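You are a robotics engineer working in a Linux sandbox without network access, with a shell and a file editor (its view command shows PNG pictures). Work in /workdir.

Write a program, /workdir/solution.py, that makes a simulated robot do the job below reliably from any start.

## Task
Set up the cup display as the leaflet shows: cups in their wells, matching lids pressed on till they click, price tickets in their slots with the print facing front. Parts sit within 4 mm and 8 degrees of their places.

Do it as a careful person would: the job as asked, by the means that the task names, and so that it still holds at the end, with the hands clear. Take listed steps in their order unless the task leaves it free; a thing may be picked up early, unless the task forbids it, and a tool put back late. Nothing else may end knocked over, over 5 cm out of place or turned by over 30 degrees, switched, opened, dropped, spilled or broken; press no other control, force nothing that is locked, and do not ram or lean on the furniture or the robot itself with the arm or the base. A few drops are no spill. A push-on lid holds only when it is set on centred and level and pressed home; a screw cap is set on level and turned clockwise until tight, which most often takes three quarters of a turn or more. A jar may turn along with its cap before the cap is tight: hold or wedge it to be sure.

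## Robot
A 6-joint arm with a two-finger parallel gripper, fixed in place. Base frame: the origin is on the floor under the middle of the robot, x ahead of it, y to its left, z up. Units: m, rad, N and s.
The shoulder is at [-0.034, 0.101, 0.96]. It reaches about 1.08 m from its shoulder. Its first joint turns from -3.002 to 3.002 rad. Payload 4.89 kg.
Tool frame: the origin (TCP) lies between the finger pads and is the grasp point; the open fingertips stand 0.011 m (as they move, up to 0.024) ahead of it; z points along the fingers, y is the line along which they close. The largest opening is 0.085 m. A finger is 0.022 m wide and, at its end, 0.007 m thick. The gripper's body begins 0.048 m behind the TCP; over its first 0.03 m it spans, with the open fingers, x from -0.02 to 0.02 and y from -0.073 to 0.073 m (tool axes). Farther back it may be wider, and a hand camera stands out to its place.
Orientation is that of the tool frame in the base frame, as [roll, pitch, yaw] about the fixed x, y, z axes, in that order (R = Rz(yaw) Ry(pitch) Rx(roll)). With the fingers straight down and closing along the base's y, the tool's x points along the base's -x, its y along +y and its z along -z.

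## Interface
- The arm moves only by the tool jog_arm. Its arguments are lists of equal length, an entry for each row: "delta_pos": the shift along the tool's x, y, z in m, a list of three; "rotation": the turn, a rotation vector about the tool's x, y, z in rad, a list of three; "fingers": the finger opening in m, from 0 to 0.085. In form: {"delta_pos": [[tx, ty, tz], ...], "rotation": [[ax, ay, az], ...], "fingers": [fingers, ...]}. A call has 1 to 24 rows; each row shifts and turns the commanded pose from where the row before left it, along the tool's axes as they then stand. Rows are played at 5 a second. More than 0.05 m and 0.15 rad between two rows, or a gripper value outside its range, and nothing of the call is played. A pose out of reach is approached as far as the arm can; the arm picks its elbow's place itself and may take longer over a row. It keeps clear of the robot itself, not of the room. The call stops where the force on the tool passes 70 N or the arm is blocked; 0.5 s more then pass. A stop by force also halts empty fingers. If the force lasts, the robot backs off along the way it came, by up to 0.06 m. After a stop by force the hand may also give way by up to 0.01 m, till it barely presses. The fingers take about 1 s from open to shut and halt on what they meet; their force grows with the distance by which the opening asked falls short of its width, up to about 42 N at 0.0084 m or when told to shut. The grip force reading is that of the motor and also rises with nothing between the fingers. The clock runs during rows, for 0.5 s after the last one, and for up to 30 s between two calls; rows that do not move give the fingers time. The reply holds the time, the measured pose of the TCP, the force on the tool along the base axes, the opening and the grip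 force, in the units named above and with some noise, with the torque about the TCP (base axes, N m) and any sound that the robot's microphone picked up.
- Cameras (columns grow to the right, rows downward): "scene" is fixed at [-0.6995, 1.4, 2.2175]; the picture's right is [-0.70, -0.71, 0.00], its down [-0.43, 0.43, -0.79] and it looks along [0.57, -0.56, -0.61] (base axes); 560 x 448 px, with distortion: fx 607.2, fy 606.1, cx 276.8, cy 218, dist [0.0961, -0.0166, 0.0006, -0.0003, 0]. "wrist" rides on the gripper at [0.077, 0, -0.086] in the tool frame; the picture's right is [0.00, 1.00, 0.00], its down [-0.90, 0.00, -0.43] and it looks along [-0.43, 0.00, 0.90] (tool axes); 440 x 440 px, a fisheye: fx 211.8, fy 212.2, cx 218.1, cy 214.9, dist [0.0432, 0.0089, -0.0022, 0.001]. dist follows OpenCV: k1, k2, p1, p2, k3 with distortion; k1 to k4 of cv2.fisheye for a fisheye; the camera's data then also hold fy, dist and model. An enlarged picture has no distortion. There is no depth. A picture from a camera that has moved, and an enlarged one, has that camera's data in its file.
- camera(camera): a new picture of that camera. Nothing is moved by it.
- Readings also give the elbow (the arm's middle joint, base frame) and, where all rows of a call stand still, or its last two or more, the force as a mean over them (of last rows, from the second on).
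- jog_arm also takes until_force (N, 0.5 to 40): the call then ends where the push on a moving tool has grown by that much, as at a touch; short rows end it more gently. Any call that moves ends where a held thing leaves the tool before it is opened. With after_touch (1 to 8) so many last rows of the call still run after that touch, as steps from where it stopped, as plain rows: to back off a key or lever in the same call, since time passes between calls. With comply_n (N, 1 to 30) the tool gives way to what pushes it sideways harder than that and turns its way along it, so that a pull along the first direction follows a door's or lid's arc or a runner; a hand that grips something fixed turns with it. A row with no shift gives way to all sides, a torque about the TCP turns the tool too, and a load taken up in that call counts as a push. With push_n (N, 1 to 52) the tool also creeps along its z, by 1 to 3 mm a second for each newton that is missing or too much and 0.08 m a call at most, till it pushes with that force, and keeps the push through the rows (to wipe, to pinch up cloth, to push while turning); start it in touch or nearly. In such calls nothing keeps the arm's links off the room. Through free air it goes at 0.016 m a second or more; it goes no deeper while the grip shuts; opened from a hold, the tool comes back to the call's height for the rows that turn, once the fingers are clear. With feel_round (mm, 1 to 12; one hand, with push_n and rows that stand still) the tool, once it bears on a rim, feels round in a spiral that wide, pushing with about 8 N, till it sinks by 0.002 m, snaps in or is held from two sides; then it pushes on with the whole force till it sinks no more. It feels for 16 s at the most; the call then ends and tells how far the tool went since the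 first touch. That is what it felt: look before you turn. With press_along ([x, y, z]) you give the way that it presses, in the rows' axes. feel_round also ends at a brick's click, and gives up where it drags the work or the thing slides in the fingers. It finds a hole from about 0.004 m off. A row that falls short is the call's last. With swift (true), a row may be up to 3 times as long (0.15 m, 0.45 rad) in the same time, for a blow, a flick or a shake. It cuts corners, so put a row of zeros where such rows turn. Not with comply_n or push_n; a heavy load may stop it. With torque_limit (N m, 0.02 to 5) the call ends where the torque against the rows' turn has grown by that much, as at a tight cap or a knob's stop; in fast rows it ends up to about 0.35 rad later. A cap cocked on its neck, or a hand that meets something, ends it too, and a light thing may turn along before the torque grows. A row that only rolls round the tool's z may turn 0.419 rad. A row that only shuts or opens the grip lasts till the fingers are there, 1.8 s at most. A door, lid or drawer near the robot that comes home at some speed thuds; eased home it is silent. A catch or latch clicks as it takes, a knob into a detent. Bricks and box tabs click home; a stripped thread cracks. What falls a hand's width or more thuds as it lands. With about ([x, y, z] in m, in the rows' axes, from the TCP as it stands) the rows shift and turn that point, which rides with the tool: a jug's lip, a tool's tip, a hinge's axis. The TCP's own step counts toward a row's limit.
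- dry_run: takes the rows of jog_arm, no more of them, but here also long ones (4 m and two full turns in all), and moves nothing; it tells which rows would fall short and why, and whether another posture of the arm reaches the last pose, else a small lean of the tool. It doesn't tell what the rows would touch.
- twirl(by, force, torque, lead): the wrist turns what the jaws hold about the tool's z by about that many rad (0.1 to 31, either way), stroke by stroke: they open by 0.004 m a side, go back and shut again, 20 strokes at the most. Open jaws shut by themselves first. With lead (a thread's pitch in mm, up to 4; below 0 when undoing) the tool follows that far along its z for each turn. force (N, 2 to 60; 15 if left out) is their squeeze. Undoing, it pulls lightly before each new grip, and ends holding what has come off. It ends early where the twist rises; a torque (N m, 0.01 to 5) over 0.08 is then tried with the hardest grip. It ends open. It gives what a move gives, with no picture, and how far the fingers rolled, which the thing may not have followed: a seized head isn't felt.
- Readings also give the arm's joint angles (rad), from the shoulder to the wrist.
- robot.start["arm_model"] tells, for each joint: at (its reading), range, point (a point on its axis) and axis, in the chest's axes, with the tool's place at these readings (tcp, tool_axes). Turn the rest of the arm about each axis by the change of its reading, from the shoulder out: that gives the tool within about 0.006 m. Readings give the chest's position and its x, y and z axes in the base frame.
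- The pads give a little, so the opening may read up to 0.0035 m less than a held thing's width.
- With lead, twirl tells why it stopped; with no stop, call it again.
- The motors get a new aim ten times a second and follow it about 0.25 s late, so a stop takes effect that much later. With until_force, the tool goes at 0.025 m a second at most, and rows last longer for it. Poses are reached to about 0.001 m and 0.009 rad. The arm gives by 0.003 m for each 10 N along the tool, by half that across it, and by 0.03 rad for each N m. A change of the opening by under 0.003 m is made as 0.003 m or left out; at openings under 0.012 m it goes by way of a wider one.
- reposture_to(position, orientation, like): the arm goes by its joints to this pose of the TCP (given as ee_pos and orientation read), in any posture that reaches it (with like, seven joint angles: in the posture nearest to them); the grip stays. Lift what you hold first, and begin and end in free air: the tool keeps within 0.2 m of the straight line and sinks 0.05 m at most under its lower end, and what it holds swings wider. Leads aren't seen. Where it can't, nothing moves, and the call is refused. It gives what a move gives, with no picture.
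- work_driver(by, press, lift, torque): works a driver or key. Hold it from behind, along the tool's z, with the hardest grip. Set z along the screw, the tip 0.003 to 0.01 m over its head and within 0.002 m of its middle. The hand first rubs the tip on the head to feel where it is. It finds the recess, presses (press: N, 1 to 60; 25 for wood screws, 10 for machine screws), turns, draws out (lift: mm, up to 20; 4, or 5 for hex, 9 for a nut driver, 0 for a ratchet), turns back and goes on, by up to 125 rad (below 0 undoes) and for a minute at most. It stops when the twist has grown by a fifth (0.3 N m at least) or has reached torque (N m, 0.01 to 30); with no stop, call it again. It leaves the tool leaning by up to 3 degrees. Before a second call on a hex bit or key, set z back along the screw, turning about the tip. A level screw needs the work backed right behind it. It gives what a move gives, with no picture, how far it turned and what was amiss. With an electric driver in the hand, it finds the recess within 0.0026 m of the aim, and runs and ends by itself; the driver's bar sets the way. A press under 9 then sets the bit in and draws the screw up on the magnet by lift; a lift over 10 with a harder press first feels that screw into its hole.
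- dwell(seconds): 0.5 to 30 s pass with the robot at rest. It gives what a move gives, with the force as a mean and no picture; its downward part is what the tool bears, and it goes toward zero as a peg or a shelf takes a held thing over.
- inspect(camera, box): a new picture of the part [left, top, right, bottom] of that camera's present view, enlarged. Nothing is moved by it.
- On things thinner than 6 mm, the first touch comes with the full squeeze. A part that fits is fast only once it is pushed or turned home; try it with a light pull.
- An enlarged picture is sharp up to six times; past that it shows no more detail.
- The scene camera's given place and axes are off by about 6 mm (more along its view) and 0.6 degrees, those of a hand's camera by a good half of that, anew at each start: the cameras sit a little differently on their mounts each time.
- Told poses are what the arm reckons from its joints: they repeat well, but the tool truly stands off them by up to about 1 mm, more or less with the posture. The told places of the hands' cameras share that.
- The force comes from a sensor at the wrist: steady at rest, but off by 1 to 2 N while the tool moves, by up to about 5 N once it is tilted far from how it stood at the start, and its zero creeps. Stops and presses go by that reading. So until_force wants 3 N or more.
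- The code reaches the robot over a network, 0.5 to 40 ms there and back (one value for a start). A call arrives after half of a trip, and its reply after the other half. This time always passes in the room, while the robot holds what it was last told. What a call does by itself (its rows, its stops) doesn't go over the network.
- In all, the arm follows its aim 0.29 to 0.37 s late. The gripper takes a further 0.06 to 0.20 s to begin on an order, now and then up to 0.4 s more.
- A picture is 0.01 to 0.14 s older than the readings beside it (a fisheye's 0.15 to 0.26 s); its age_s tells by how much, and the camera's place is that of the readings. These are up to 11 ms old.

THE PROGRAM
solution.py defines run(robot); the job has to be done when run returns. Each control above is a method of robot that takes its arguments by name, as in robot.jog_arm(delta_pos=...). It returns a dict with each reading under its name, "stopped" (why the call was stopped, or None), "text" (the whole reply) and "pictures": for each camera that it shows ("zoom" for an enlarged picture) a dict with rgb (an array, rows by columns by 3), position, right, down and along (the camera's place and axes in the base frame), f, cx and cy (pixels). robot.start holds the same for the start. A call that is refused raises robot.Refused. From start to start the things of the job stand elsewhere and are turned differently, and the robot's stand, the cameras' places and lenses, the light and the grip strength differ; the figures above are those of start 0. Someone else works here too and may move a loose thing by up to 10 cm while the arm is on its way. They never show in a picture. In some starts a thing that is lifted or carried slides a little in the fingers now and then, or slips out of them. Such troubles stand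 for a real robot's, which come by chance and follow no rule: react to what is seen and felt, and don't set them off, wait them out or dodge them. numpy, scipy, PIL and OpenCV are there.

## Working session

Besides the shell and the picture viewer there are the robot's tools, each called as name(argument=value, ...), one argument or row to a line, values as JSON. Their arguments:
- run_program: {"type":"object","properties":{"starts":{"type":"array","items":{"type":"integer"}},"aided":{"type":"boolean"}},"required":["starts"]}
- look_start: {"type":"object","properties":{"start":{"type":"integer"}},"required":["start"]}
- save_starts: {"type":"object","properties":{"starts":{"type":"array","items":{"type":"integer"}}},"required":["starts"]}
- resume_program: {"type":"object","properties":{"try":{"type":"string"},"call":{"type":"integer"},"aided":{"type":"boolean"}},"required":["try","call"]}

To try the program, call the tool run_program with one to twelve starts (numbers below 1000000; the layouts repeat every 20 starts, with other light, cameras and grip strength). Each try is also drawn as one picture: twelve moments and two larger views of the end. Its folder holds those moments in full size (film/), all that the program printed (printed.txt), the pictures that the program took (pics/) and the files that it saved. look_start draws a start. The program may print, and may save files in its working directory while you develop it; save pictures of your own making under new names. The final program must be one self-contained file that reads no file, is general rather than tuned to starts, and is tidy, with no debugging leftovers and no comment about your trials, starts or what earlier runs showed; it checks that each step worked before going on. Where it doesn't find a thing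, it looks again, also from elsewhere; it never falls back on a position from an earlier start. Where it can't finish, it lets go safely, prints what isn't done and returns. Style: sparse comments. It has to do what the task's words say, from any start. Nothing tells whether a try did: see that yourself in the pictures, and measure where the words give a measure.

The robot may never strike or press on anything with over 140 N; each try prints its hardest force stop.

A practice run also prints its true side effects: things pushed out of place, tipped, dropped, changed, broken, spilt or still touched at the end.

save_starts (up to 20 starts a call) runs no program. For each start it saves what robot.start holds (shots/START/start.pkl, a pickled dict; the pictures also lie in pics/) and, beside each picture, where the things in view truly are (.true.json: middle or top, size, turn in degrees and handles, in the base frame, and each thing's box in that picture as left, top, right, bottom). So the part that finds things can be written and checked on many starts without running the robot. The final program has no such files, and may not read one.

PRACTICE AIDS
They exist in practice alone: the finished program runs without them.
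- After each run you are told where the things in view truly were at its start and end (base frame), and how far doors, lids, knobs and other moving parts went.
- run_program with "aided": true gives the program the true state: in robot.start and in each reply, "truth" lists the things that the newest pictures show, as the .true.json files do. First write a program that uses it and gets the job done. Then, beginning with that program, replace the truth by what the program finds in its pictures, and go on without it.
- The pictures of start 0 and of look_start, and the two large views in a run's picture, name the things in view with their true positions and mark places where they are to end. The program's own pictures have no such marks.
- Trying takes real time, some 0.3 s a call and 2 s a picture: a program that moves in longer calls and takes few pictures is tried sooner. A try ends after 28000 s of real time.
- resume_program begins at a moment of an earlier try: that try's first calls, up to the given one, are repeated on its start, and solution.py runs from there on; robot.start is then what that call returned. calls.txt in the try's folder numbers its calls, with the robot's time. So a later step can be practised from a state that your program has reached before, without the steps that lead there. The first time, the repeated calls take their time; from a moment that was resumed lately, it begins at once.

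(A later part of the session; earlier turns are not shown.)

```bash
cd /workdir; cat > lib0.py <<'EOF'
import numpy as np, cv2, pickle
from scipy.spatial.transform import Rotation as Rot
DOWN=np.diag([-1.,1.,-1.])
class Arm:
    def __init__(s,robot):
        s.r=robot; s.last=robot.start; s.f=0.085; s.n=0
    @property
    def p(s): return np.array(s.last['ee_pos'])
    @property
    def R(s): return Rot.from_euler('xyz',s.last['orientation']).as_matrix()
    def go(s,p,R=DOWN,f=None,step=0.045,hold=0,**kw):
        if f is not None: s.f=f
        p=np.array(p,float); p0,R0=s.p,s.R
        rv=Rot.from_matrix(R0.T@R).as_rotvec()
        n=max(1,int(np.ceil(max(np.linalg.norm(p-p0)/step,np.linalg.norm(rv)/0.14))))
        dp=[];dr=[];Rc=R0
        for i in range(n):
            dp.append((Rc.T@(p-p0)/n).tolist()); dr.append((rv/n).tolist()); Rc=Rc@Rot.from_rotvec(rv/n).as_matrix()
        dp+=[[0,0,0]]*hold; dr+=[[0,0,0]]*hold
        for i in range(0,len(dp),24):
            s.last=s.r.jog_arm(delta_pos=dp[i:i+24],rotation=dr[i:i+24],fingers=[s.f]*len(dp[i:i+24]),**kw)
        return s.last
    def save(s,name,rep):
        pickle.dump(dict(rep),open(name+'.pkl','wb'))
        for k,v in rep['pictures'].items():
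            cv2.imwrite(f'{name}_{k}.png',v['rgb'][...,::-1])
EOF
cat lib0.py > solution.py; cat >> solution.py <<'EOF'
def run(robot):
    a=Arm(robot)
    r=robot.inspect(camera='scene',box=[265,25,465,220]); a.save('leaf',r); print(r['text'],{k:{x:(y if x!='rgb' else y.shape) for x,y in v.items()} for k,v in r['pictures'].items()})
    for i,b in enumerate([[295,45,350,100],[335,50,405,120],[385,65,455,135],[270,85,340,155],[310,115,380,185],[350,130,430,210]]):
        a.save(f'leaf{i}',robot.inspect(camera='scene',box=b))
    r=a.go([0.66,0.13,0.95]); print(r['text'],r['pictures'].keys(), r.keys())
    r=robot.camera(camera='wrist'); a.save('w0',r); print(r['text'])
    r=robot.inspect(camera='wrist',box=[110,110,330,330]); a.save('w0z',r); print(r['text'],{k:{x:(y if x!='rgb' else y.shape) for x,y in v.items()} for k,v in r['pictures'].items()})
    r=a.go([0.66,0.13,0.85]); print(r['text'])
    r=robot.camera(camera='wrist'); a.save('w1',r)
    r=robot.inspect(camera='wrist',box=[110,110,330,330]); a.save('w1z',r)
    r=a.go([0.57,0.13,0.83]); print(r['text'])
    r=robot.camera(camera='wrist'); a.save('w2',r)
    r=robot.inspect(camera='wrist',box=[110,110,330,330]); a.save('w2z',r)
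    r=a.go([0.66,0.13,0.95])
    R=Rot.from_euler('y',-0.6).as_matrix()@DOWN
    r=a.go([0.80,0.13,0.98],R); print(r['text'])
    r=robot.camera(camera='wrist'); a.save('w3',r)
    r=robot.inspect(camera='wrist',box=[70,70,370,370]); a.save('w3z',r)
EOF
```

```text
(no output)
```

run_program(
  starts=[1],
)

```text
start 1: the program ran to its end; ended at 9 s after 20 calls; force stops 0; side effects: none; picture: runs/003_start1/film.png
truly, at the start (base frame, m): yellow cup middle [0.636, 0.472, 0.749], turned 77.0 degrees; red cup middle [0.57, 0.407, 0.752], turned -90.0 degrees; green cup middle [0.74, 0.407, 0.754], turned -90.0 degrees; orange cup middle [0.57, 0.49, 0.757], turned -90.0 degrees; blue cup middle [0.74, 0.49, 0.76], turned -90.0 degrees; purple cup middle [0.655, 0.407, 0.762], turned -90.0 degrees; yellow price ticket middle [0.567, 0.165, 0.752], turned -90.0 degrees; red price ticket middle [0.567, 0.034, 0.752], turned -90.0 degrees; green price ticket middle [0.567, 0.295, 0.752], turned -90.0 degrees; orange price ticket middle [0.567, -0.031, 0.752], turned -90.0 degrees; blue price ticket middle [0.567, 0.099, 0.752], turned -90.0 degrees; purple price ticket middle [0.567, 0.23, 0.752], turned -90.0 degrees; yellow lid middle [0.565, -0.228, 0.737], turned -90.0 degrees; red lid middle [0.739, -0.228, 0.737], turned -90.0 degrees; green lid middle [0.652, -0.143, 0.737], turned -90.0 degrees; orange lid middle [0.739, -0.143, 0.737], turned -90.0 degrees
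truly, at the end (base frame, m): yellow cup middle [0.636, 0.472, 0.749], turned 77.0 degrees; red cup middle [0.57, 0.407, 0.752], turned -90.0 degrees; green cup middle [0.74, 0.407, 0.754], turned -90.0 degrees; orange cup middle [0.57, 0.49, 0.757], turned -90.0 degrees; blue cup middle [0.74, 0.49, 0.76], turned -90.0 degrees; purple cup middle [0.655, 0.407, 0.762], turned -90.0 degrees; yellow price ticket middle [0.567, 0.165, 0.752], turned -90.0 degrees; red price ticket middle [0.567, 0.034, 0.752], turned -90.0 degrees; green price ticket middle [0.567, 0.295, 0.752], turned -90.0 degrees; orange price ticket middle [0.567, -0.031, 0.752], turned -90.0 degrees; blue price ticket middle [0.567, 0.099, 0.752], turned -90.0 degrees; purple price ticket middle [0.567, 0.23, 0.752], turned -90.0 degrees; yellow lid middle [0.565, -0.228, 0.737], turned -90.0 degrees; red lid middle [0.739, -0.228, 0.737], turned -90.0 degrees; green lid middle [0.652, -0.143, 0.737], turned -90.0 degrees; orange lid middle [0.739, -0.143, 0.737], turned -90.0 degrees
[ 0.6199, -0.7846,  0.    ]), 'down': array([-0.4451, -0.3517, -0.8235]), 'along': array([ 0.6462,  0.5105, -0.5673]), 'f': 1216.6, 'cx': 78.9, 'cy': 440.7, 'age_s': 0.062, 'rgb': (445, 560, 3)}}
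t: 2.8
ee_pos: [0.6602, 0.1304, 0.9497]
orientation: [-3.14, 0.0, 3.141]
contact_force: [-0.1, -0.6, -0.1]
wrist_torque: [0.08, -0.03, -0.01]
opening: 0.0851
finger_force: 0.2
joint angles: [-0.005, 0.349, 0.0, 1.663, 2.012, 1.573, -0.005]
elbow: [0.2049, 0.0061, 1.3591]
joints allow a turn about the tool's z of: [2.967, -2.967]
chest position: [-0.0, -0.0001, 0.9601]
chest axes: [[1.0, 0.0001, 0.0], [-0.0001, 1.0, 0.0], [0.0, 0.0, 1.0]] dict_keys([]) dict_keys(['stopped', 'text', 't', 'ee_pos', 'orientation', 'contact_force', 'wrist_torque', 'opening', 'finger_force', 'joint angles', 'elbow', "joints allow a turn about the tool's z of", 'chest position', 'chest axes', 'pictures'])
taken
1.67 times; it has an f, cx and cy of its own {'zoom': {'position': array([0.5839, 0.1306, 1.0361]), 'right': array([ 1.e-04,  1.e+00, -1.e-03]), 'down': array([9.026e-01, 3.000e-04, 4.304e-01]), 'along': array([ 0.4304, -0.001 , -0.9026]), 'f': 353.8, 'cx': 215.3, 'cy': 207.7, 'age_s': 0.217, 'rgb': (440, 440, 3)}}
t: 4.1
ee_pos: [0.6598, 0.1299, 0.8497]
orientation: [3.142, 0.0, 3.141]
contact_force: [0.2, -0.4, 0.0]
wrist_torque: [0.06, 0.04, 0.0]
opening: 0.0851
finger_force: 0.0
joint angles: [-0.007, 0.475, 0.0, 1.775, 2.25, 1.571, -0.005]
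elbow: [0.254, 0.0061, 1.3381]
joints allow a turn about the tool's z of: [2.967, -2.967]
chest position: [-0.0, -0.0001, 0.9601]
chest axes: [[1.0, 0.0, 0.0], [0.0, 1.0, 0.0], [0.0, 0.0, 1.0]]
t: 5.5
ee_pos: [0.5707, 0.1302, 0.83]
orientation: [3.142, 0.002, 3.141]
contact_force: [0.7, 0.1, -0.4]
wrist_torque: [0.0, 0.11, -0.01]
opening: 0.0851
finger_force: 0.1
joint angles: [-0.007, 0.344, 0.0, 2.053, 2.4, 1.571, -0.007]
elbow: [0.204, 0.0062, 1.3601]
joints allow a turn about the tool's z of: [2.967, -2.967]
chest position: [-0.0, -0.0001, 0.9601]
chest axes: [[1.0, 0.0, 0.0], [0.0, 1.0, 0.0], [0.0, 0.0, 1.0]]
t: 8.7
ee_pos: [0.8004, 0.1306, 0.9805]
orientation: [3.14, 0.595, -3.141]
contact_force: [0.0, -2.1, -0.3]
wrist_torque: [0.26, -0.06, 0.17]
opening: 0.0851
finger_force: 0.2
joint angles: [-0.007, 0.471, 0.0, 1.679, 2.744, 1.566, -0.005]
elbow: [0.253, 0.006, 1.3389]
joints allow a turn about the tool's z of: [2.967, -2.967]
chest position: [-0.0, -0.0001, 0.9601]
chest axes: [[1.0, 0.0, 0.0], [0.0, 1.0, 0.0], [0.0, 0.0, 1.0]]
```

```bash
cd /workdir; ls runs/003_start1 runs/003_start1/pics; cat runs/003_start1/calls.txt | cut -c1-200; cd runs/003_start1; python3 -c "
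import cv2,numpy as np
def pad(i):
    c=np.zeros((560,560,3),np.uint8); c[:i.shape[0],:i.shape[1]]=i; return c[:460]
ims=[pad(cv2.imread(f'leaf{i}_zoom.png')) for i in range(6)]
cv2.imwrite('/workdir/tmp/a.png',np.vstack([np.hstack(ims[:3]),np.hstack(ims[3:])]))
ims=[cv2.imread(f'w{i}_wrist.png') for i in range(4)]
ims2=[cv2.imread(f'w{i}z_zoom.png') for i in range(4)]
cv2.imwrite('/workdir/tmp/b.png',np.vstack([np.hstack(ims),np.hstack(ims2)]))
"
```

```text
runs/003_start1:
calls.txt
film
film.png
leaf.pkl
leaf0.pkl
leaf0_zoom.png
leaf1.pkl
leaf1_zoom.png
leaf2.pkl
leaf2_zoom.png
leaf3.pkl
leaf3_zoom.png
leaf4.pkl
leaf4_zoom.png
leaf5.pkl
leaf5_zoom.png
leaf_zoom.png
pics
printed.txt
solution.py
w0.pkl
w0_wrist.png
w0z.pkl
w0z_zoom.png
w1.pkl
w1_wrist.png
w1z.pkl
w1z_zoom.png
w2.pkl
w2_wrist.png
w2z.pkl
w2z_zoom.png
w3.pkl
w3_wrist.png
w3z.pkl
w3z_zoom.png

runs/003_start1/pics:
000_scene.json
000_scene.png
000_wrist.json
000_wrist.png
001_zoom.json
001_zoom.png
002_zoom.json
002_zoom.png
003_zoom.json
003_zoom.png
004_zoom.json
004_zoom.png
005_zoom.json
005_zoom.png
006_zoom.json
006_zoom.png
007_zoom.json
007_zoom.png
009_wrist.json
009_wrist.png
010_zoom.json
010_zoom.png
012_wrist.json
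012_wrist.png
013_zoom.json
013_zoom.png
016_wrist.json
016_wrist.png
017_zoom.json
017_zoom.png
020_wrist.json
020_wrist.png
021_zoom.json
021_zoom.png
1 0.1 s inspect
2 0.1 s inspect
3 0.1 s inspect
4 0.2 s inspect
5 0.2 s inspect
6 0.2 s inspect
7 0.3 s inspect
8 2.8 s jog_arm
9 2.8 s camera
10 2.8 s inspect
11 4.1 s jog_arm
12 4.1 s camera
13 4.2 s inspect
14 5.5 s jog_arm
15 5.5 s camera
16 5.5 s inspect
17 7.0 s jog_arm
18 8.7 s jog_arm
19 8.7 s camera
20 8.7 s inspect
```

View /workdir/tmp/a.png

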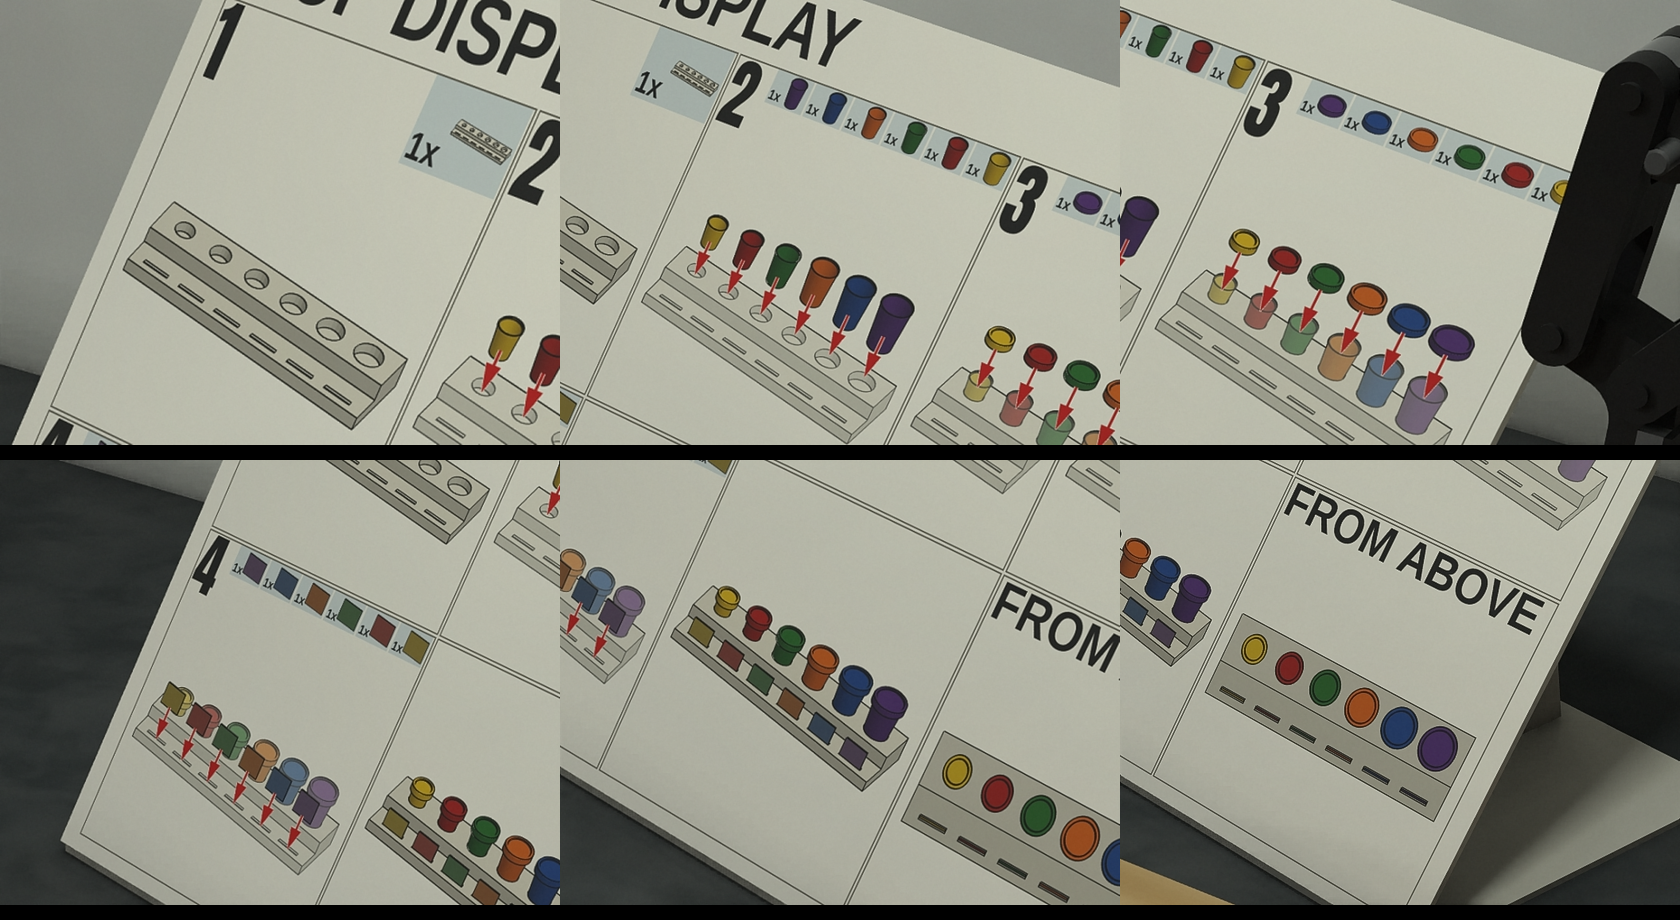

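View /workdir/tmp/b.png

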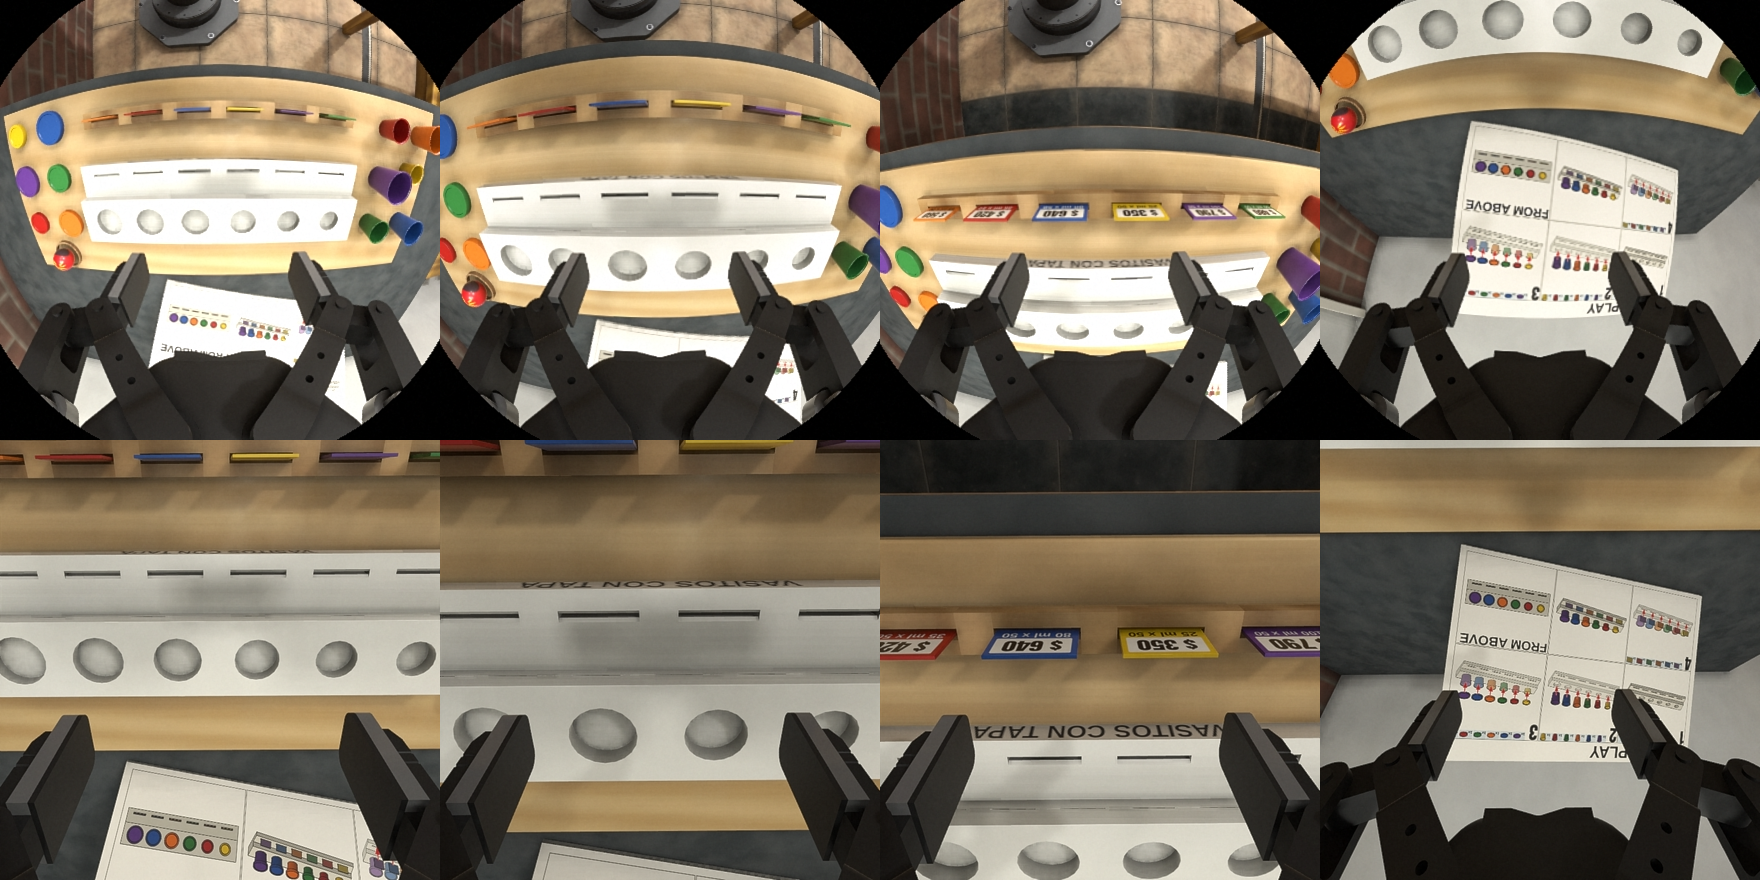

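```bash
cd /workdir; cat >> lib0.py <<'EOF'
def proj(c,P):
    P=np.atleast_2d(P)-c['position']
    x,y,z=P@c['right'],P@c['down'],P@c['along']
    if c.get('model')=='fisheye':
        r=np.hypot(x,y)+1e-12; t=np.arctan2(r,z); k=c['dist']
        d=t*(1+k[0]*t**2+k[1]*t**4+k[2]*t**6+k[3]*t**8)
        u,v=d*x/r,d*y/r
    else:
        u,v=x/z,y/z
        if 'dist' in c:
            k=c['dist']; r2=u*u+v*v; g=1+k[0]*r2+k[1]*r2**2
            u,v=u*g+2*k[2]*u*v+k[3]*(r2+2*u*u),v*g+k[2]*(r2+2*v*v)+2*k[3]*u*v
    return np.stack([c['cx']+c['f']*u,c['cy']+c.get('fy',c['f'])*v],1)
def yawR(y,tilt=0): return Rot.from_euler('z',y).as_matrix()@Rot.from_euler('y',tilt).as_matrix()@DOWN
def wristcam(a):
    R=a.R; c=dict(a.r.start['pictures']['wrist'])
    c.update(position=a.p+R@[0.077,0,-0.086],right=R@[0,1,0],down=R@[-0.902,0,-0.431],along=R@[-0.431,0,0.902]); return c
def zoom(a,name,P,half,cam='wrist'):
    c=wristcam(a) if cam=='wrist' else a.r.start['pictures']['scene']
    u=proj(c,P)[0]; h=half*c['f']/np.linalg.norm(np.array(P)-c['position'])
    H,W=c['rgb'].shape[:2]
    box=[int(max(0,u[0]-h)),int(max(0,u[1]-h)),int(min(W,u[0]+h)),int(min(H,u[1]+h))]
    r=a.r.inspect(camera=cam,box=box); r=dict(r); r['box']=box; r['ee']=(a.p,a.R); a.save(name,r); return r
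EOF
cat lib0.py > solution.py; cat >> solution.py <<'EOF'
def run(robot):
    a=Arm(robot)
    for i,(P,h) in enumerate([([0.57,0.45,0.76],0.07),([0.70,0.42,0.76],0.08),([0.60,-0.19,0.737],0.08),([0.567,0.0,0.75],0.06),([0.69,-0.01,0.76],0.07),([0.69,0.28,0.76],0.07)]):
        zoom(a,f's{i}',P,h,'scene')
    C=np.array([0.69,0.132,0.76])
    k=0
    for yaw,tilt,d in [(0,0.3,0.30),(np.pi/2,0.3,0.28),(np.pi/2,0.0,0.25),(2.6,0.2,0.27),(0,-0.1,0.25),(-np.pi/2,0.3,0.28),(-np.pi/2,0,0.25),(-2.6,0.2,0.27),(0,0.6,0.25)]:
        R=yawR(yaw,tilt)
        dirn=R@np.array([-0.3,0,0.954])
        p=C-dirn*d-R@[0.077,0,-0.086]
        if abs(yaw)>2 or abs(a.last['joint angles'][-1]+0)>2: a.go(a.p,yawR(np.sign(yaw)*np.pi/2 if abs(yaw)>2 else 0))
        r=a.go(p,R,hold=2); print(p,r['ee_pos'],r['orientation'],r['joint angles'],r['stopped'])
        r=robot.camera(camera='wrist'); a.save(f'c{k}',r)
        zoom(a,f'd{k}',C,0.12); k+=1
    for i,(P,yaw) in enumerate([([0.57,0.49,0.782],0),([0.74,0.407,0.776],0),([0.652,-0.143,0.741],0),([0.565,-0.228,0.741],0),([0.567,0.165,0.77],np.pi/2),([0.645,0.165,0.75],np.pi/2),([0.71,0.165,0.77],np.pi/2)]):
        a.go([a.p[0],a.p[1],0.9],a.R)
        a.go([P[0],P[1],0.9],yawR(yaw))
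        a.go([P[0],P[1],P[2]+0.06],yawR(yaw),hold=2)
        zoom(a,f'o{i}',P,0.05)
EOF
```

```text
(no output)
```

run_program(
  starts=[1],
)

```text
start 1: the program ran to its end; ended at 66 s after 65 calls; force stops 0; side effects: none; picture: runs/004_start1/film.png
truly, at the start (base frame, m): yellow cup middle [0.636, 0.472, 0.749], turned 77.0 degrees; red cup middle [0.57, 0.407, 0.752], turned -90.0 degrees; green cup middle [0.74, 0.407, 0.754], turned -90.0 degrees; orange cup middle [0.57, 0.49, 0.757], turned -90.0 degrees; blue cup middle [0.74, 0.49, 0.76], turned -90.0 degrees; purple cup middle [0.655, 0.407, 0.762], turned -90.0 degrees; yellow price ticket middle [0.567, 0.165, 0.752], turned -90.0 degrees; red price ticket middle [0.567, 0.034, 0.752], turned -90.0 degrees; green price ticket middle [0.567, 0.295, 0.752], turned -90.0 degrees; orange price ticket middle [0.567, -0.031, 0.752], turned -90.0 degrees; blue price ticket middle [0.567, 0.099, 0.752], turned -90.0 degrees; purple price ticket middle [0.567, 0.23, 0.752], turned -90.0 degrees; yellow lid middle [0.565, -0.228, 0.737], turned -90.0 degrees; red lid middle [0.739, -0.228, 0.737], turned -90.0 degrees; green lid middle [0.652, -0.143, 0.737], turned -90.0 degrees; orange lid middle [0.739, -0.143, 0.737], turned -90.0 degrees
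truly, at the end (base frame, m): yellow cup middle [0.636, 0.472, 0.749], turned 77.0 degrees; red cup middle [0.57, 0.407, 0.752], turned -90.0 degrees; green cup middle [0.74, 0.407, 0.754], turned -90.0 degrees; orange cup middle [0.57, 0.49, 0.757], turned -90.0 degrees; blue cup middle [0.74, 0.49, 0.76], turned -90.0 degrees; purple cup middle [0.655, 0.407, 0.762], turned -90.0 degrees; yellow price ticket middle [0.567, 0.165, 0.752], turned -90.0 degrees; red price ticket middle [0.567, 0.034, 0.752], turned -90.0 degrees; green price ticket middle [0.567, 0.295, 0.752], turned -90.0 degrees; orange price ticket middle [0.567, -0.031, 0.752], turned -90.0 degrees; blue price ticket middle [0.567, 0.099, 0.752], turned -90.0 degrees; purple price ticket middle [0.567, 0.23, 0.752], turned -90.0 degrees; yellow lid middle [0.565, -0.228, 0.737], turned -90.0 degrees; red lid middle [0.739, -0.228, 0.737], turned -90.0 degrees; green lid middle [0.652, -0.143, 0.737], turned -90.0 degrees; orange lid middle [0.739, -0.143, 0.737], turned -90.0 degrees
[0.73674377 0.132      0.95510013] [0.7364, 0.1324, 0.9552] [-3.14, -0.302, 3.14] [-0.002, 0.682, 0.0, 1.079, 1.457, 1.573, 0.0] None
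[0.69       0.17883726 0.93509919] [0.6907, 0.1783, 0.9352] [3.138, -0.3, -1.569] [0.178, 0.51, 0.0, 1.478, 1.93, 1.866, -1.386] None
[0.69   0.134  0.9125] [0.6903, 0.1345, 0.913] [-3.136, -0.003, -1.571] [0.002, 0.452, 0.0, 1.62, 2.075, 1.574, -1.569] None
[0.66414988 0.14755135 0.9289545 ] [0.6636, 0.1472, 0.9294] [3.138, -0.199, -0.543] [0.068, 0.346, 0.0, 1.789, 2.295, 1.688, -2.539] None
[0.67676541 0.132      0.9119378 ] [0.6767, 0.1324, 0.9115] [3.142, 0.098, 3.141] [-0.002, 0.391, 0.0, 1.745, 2.234, 1.571, -0.002] None
[0.69       0.08516274 0.93509919] [0.6901, 0.0844, 0.9355] [3.141, -0.304, 1.574] [-0.195, 0.405, 0.0, 1.637, 1.979, 1.274, 1.363] None
[0.69   0.13   0.9125] [0.6895, 0.13, 0.9121] [3.138, -0.002, 1.567] [-0.007, 0.449, 0.0, 1.625, 2.079, 1.569, 1.567] None
[0.66414988 0.11644865 0.9289545 ] [0.6651, 0.1171, 0.9286] [-3.142, -0.201, 0.546] [-0.075, 0.309, 0.0, 1.845, 2.318, 1.454, 2.531] None
[0.77775865 0.132      0.8847344 ] [0.7776, 0.1325, 0.8855] [3.141, -0.601, -3.142] [-0.002, 1.105, 0.0, 0.489, 0.993, 1.573, -0.002] None
```

```bash
cd /workdir; cat > mont.py <<'EOF'
import sys,cv2,numpy as np
def mont(files,out,cols=4,scale=1.0):
    ims=[cv2.imread(f) if isinstance(f,str) else f for f in files]
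    H=max(i.shape[0] for i in ims); W=max(i.shape[1] for i in ims)
    rows=(len(ims)+cols-1)//cols
    m=np.zeros((rows*H,min(cols,len(ims))*W,3),np.uint8)
    for k,i in enumerate(ims):
        y,x=k//cols*H,k%cols*W; m[y:y+i.shape[0],x:x+i.shape[1]]=i
    if scale!=1: m=cv2.resize(m,None,fx=scale,fy=scale,interpolation=cv2.INTER_AREA)
    cv2.imwrite(out,m)
if __name__=='__main__':
    mont(sys.argv[4:],sys.argv[1],int(sys.argv[2]),float(sys.argv[3]))
EOF
R=runs/004_start1; python3 mont.py tmp/a.png 3 1 $R/s?_zoom.png; python3 mont.py tmp/b.png 4 1 $R/o?_zoom.png;  python3 mont.py tmp/c.png 5 0.8 $R/d?_zoom.png
```

```text
(no output)
```

View /workdir/tmp/a.png

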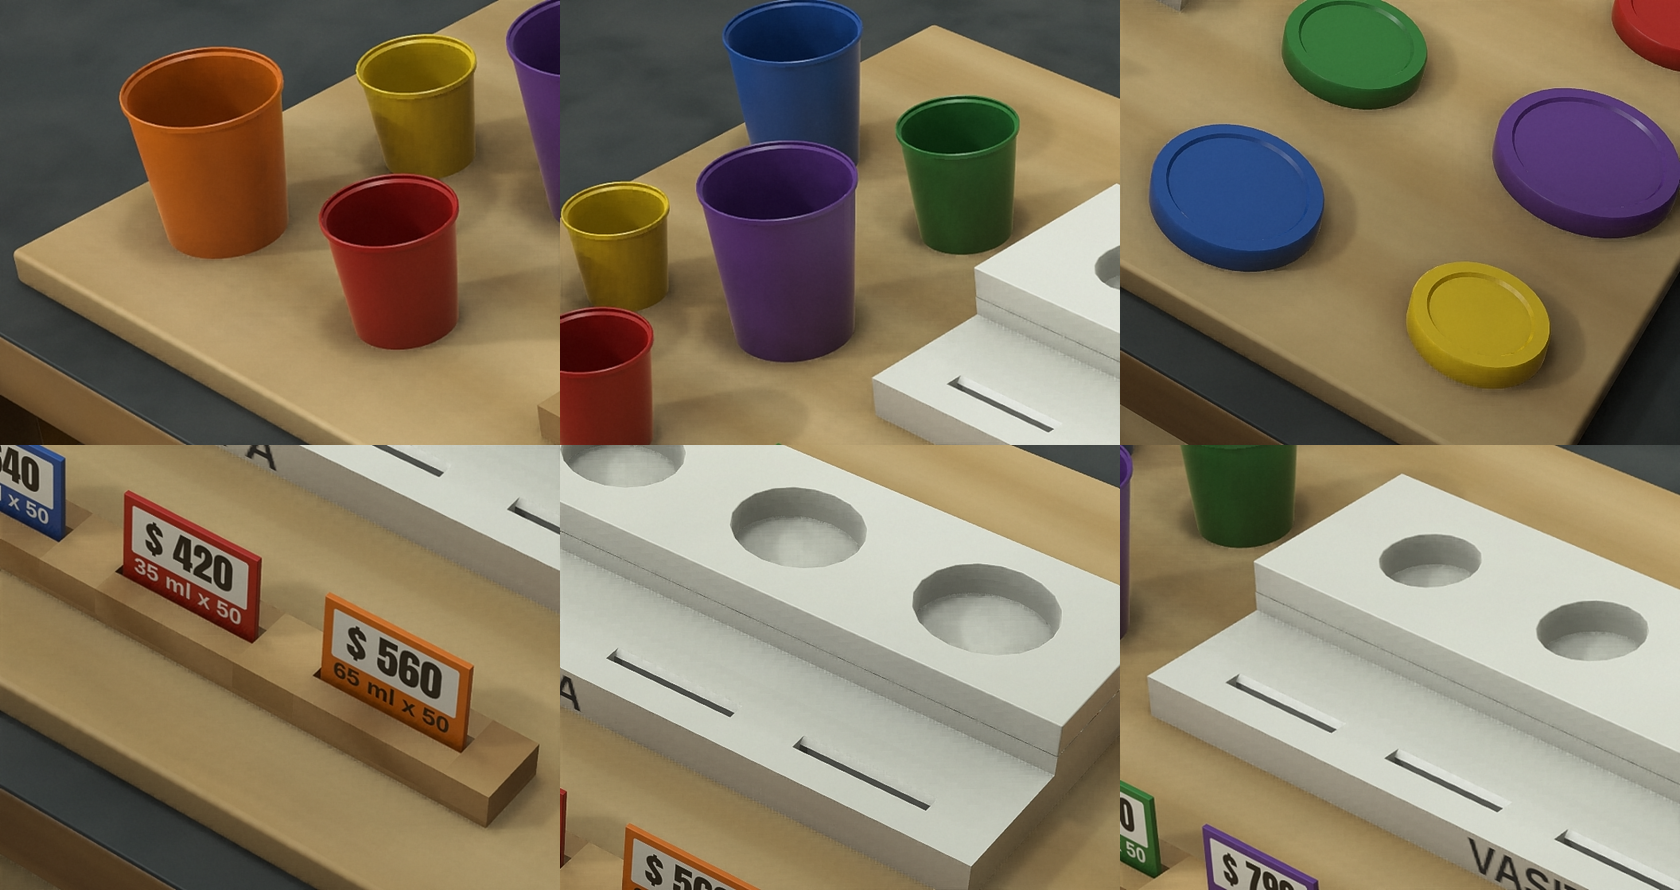

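View /workdir/tmp/b.png

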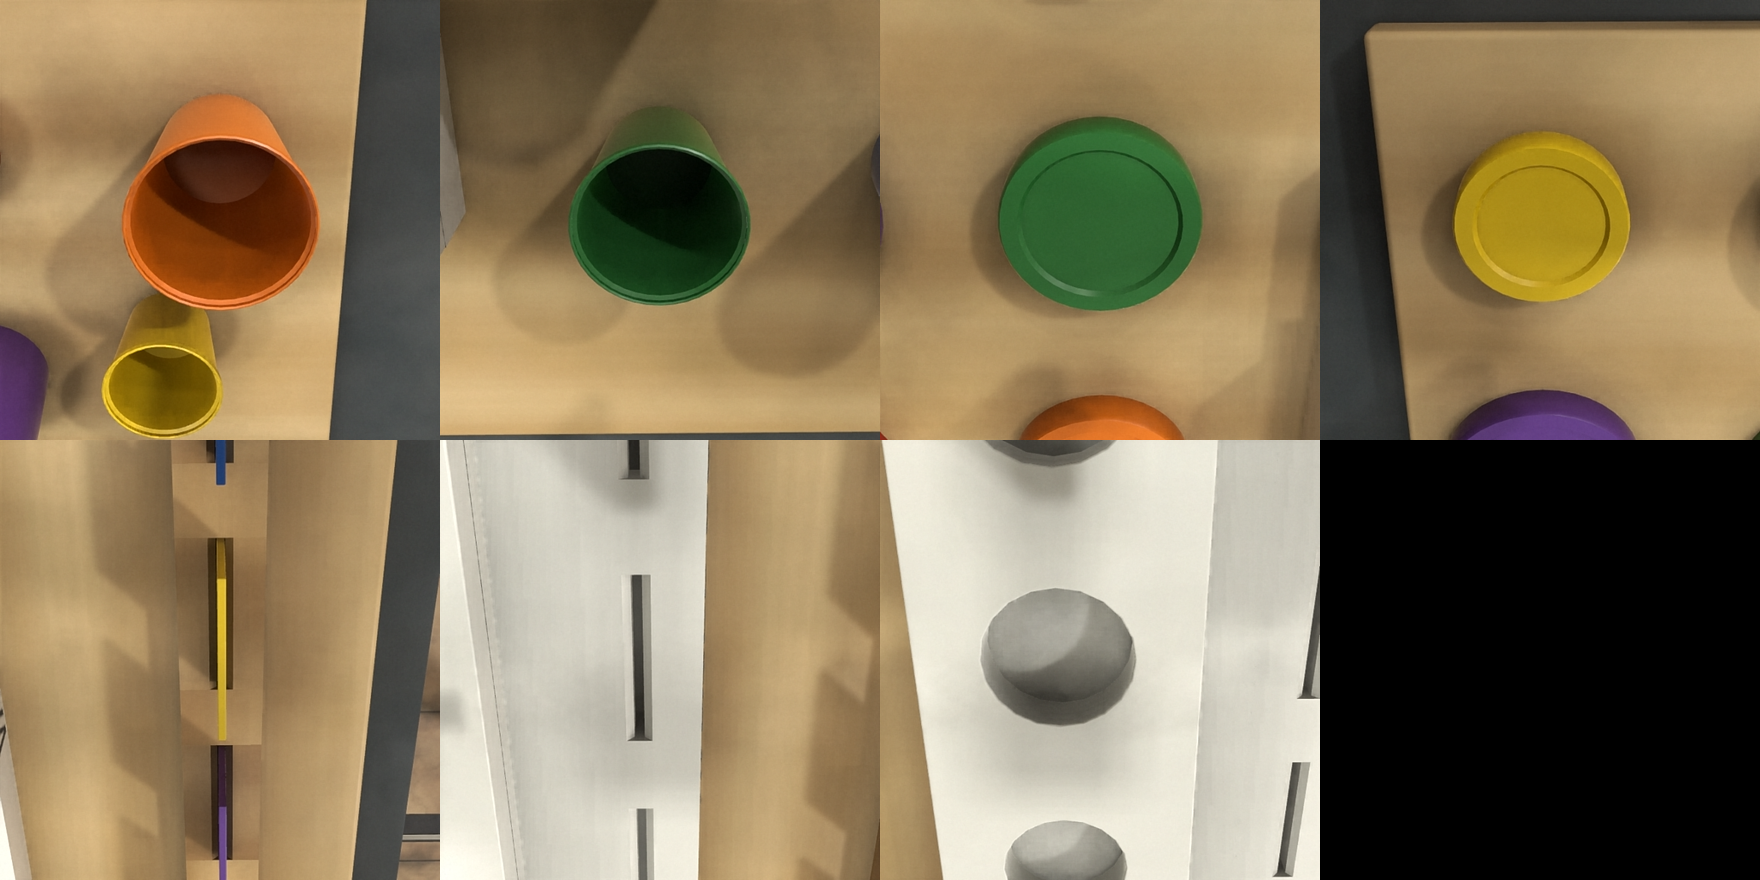

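View /workdir/tmp/c.png

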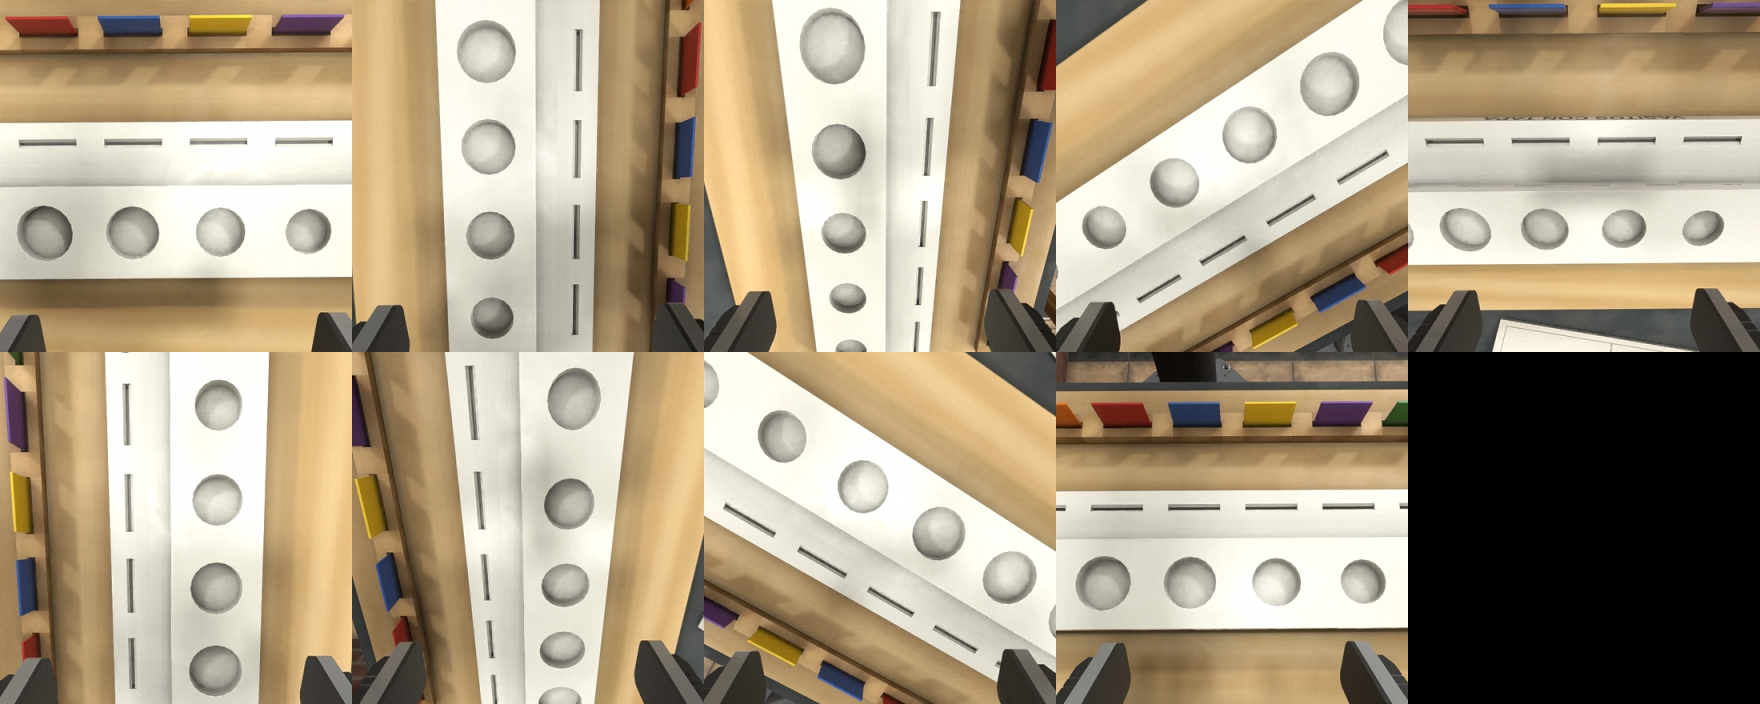

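```bash
cd /workdir; cat > an1.py <<'EOF'
from lib0 import *
from mont import mont
R='runs/004_start1/'
def L(n): 
    d=pickle.load(open(R+n+'.pkl','rb')); return list(d['pictures'].values())[0]
def rect(c,z,x0,x1,y0,y1,res=0.0005):
    X,Y=np.meshgrid(np.arange(x0,x1,res),np.arange(y0,y1,res),indexing='ij')
    u=proj(c,np.stack([X.ravel(),Y.ravel(),np.full(X.size,z)],1)).reshape(*X.shape,2).astype(np.float32)
    return cv2.remap(c['rgb'],u[...,0],u[...,1],cv2.INTER_LINEAR)
if __name__=='__main__':
    ims=[rect(L(n),z,0.61,0.77,-0.11,0.37)[...,::-1] for z in (0.750,0.768) for n in ('c0','c4','c8')]
    mont([ims[i] for i in (0,3,1,4,2,5)],'tmp/a.png',2)
EOF
python3 an1.py
```

```text
(no output)
```

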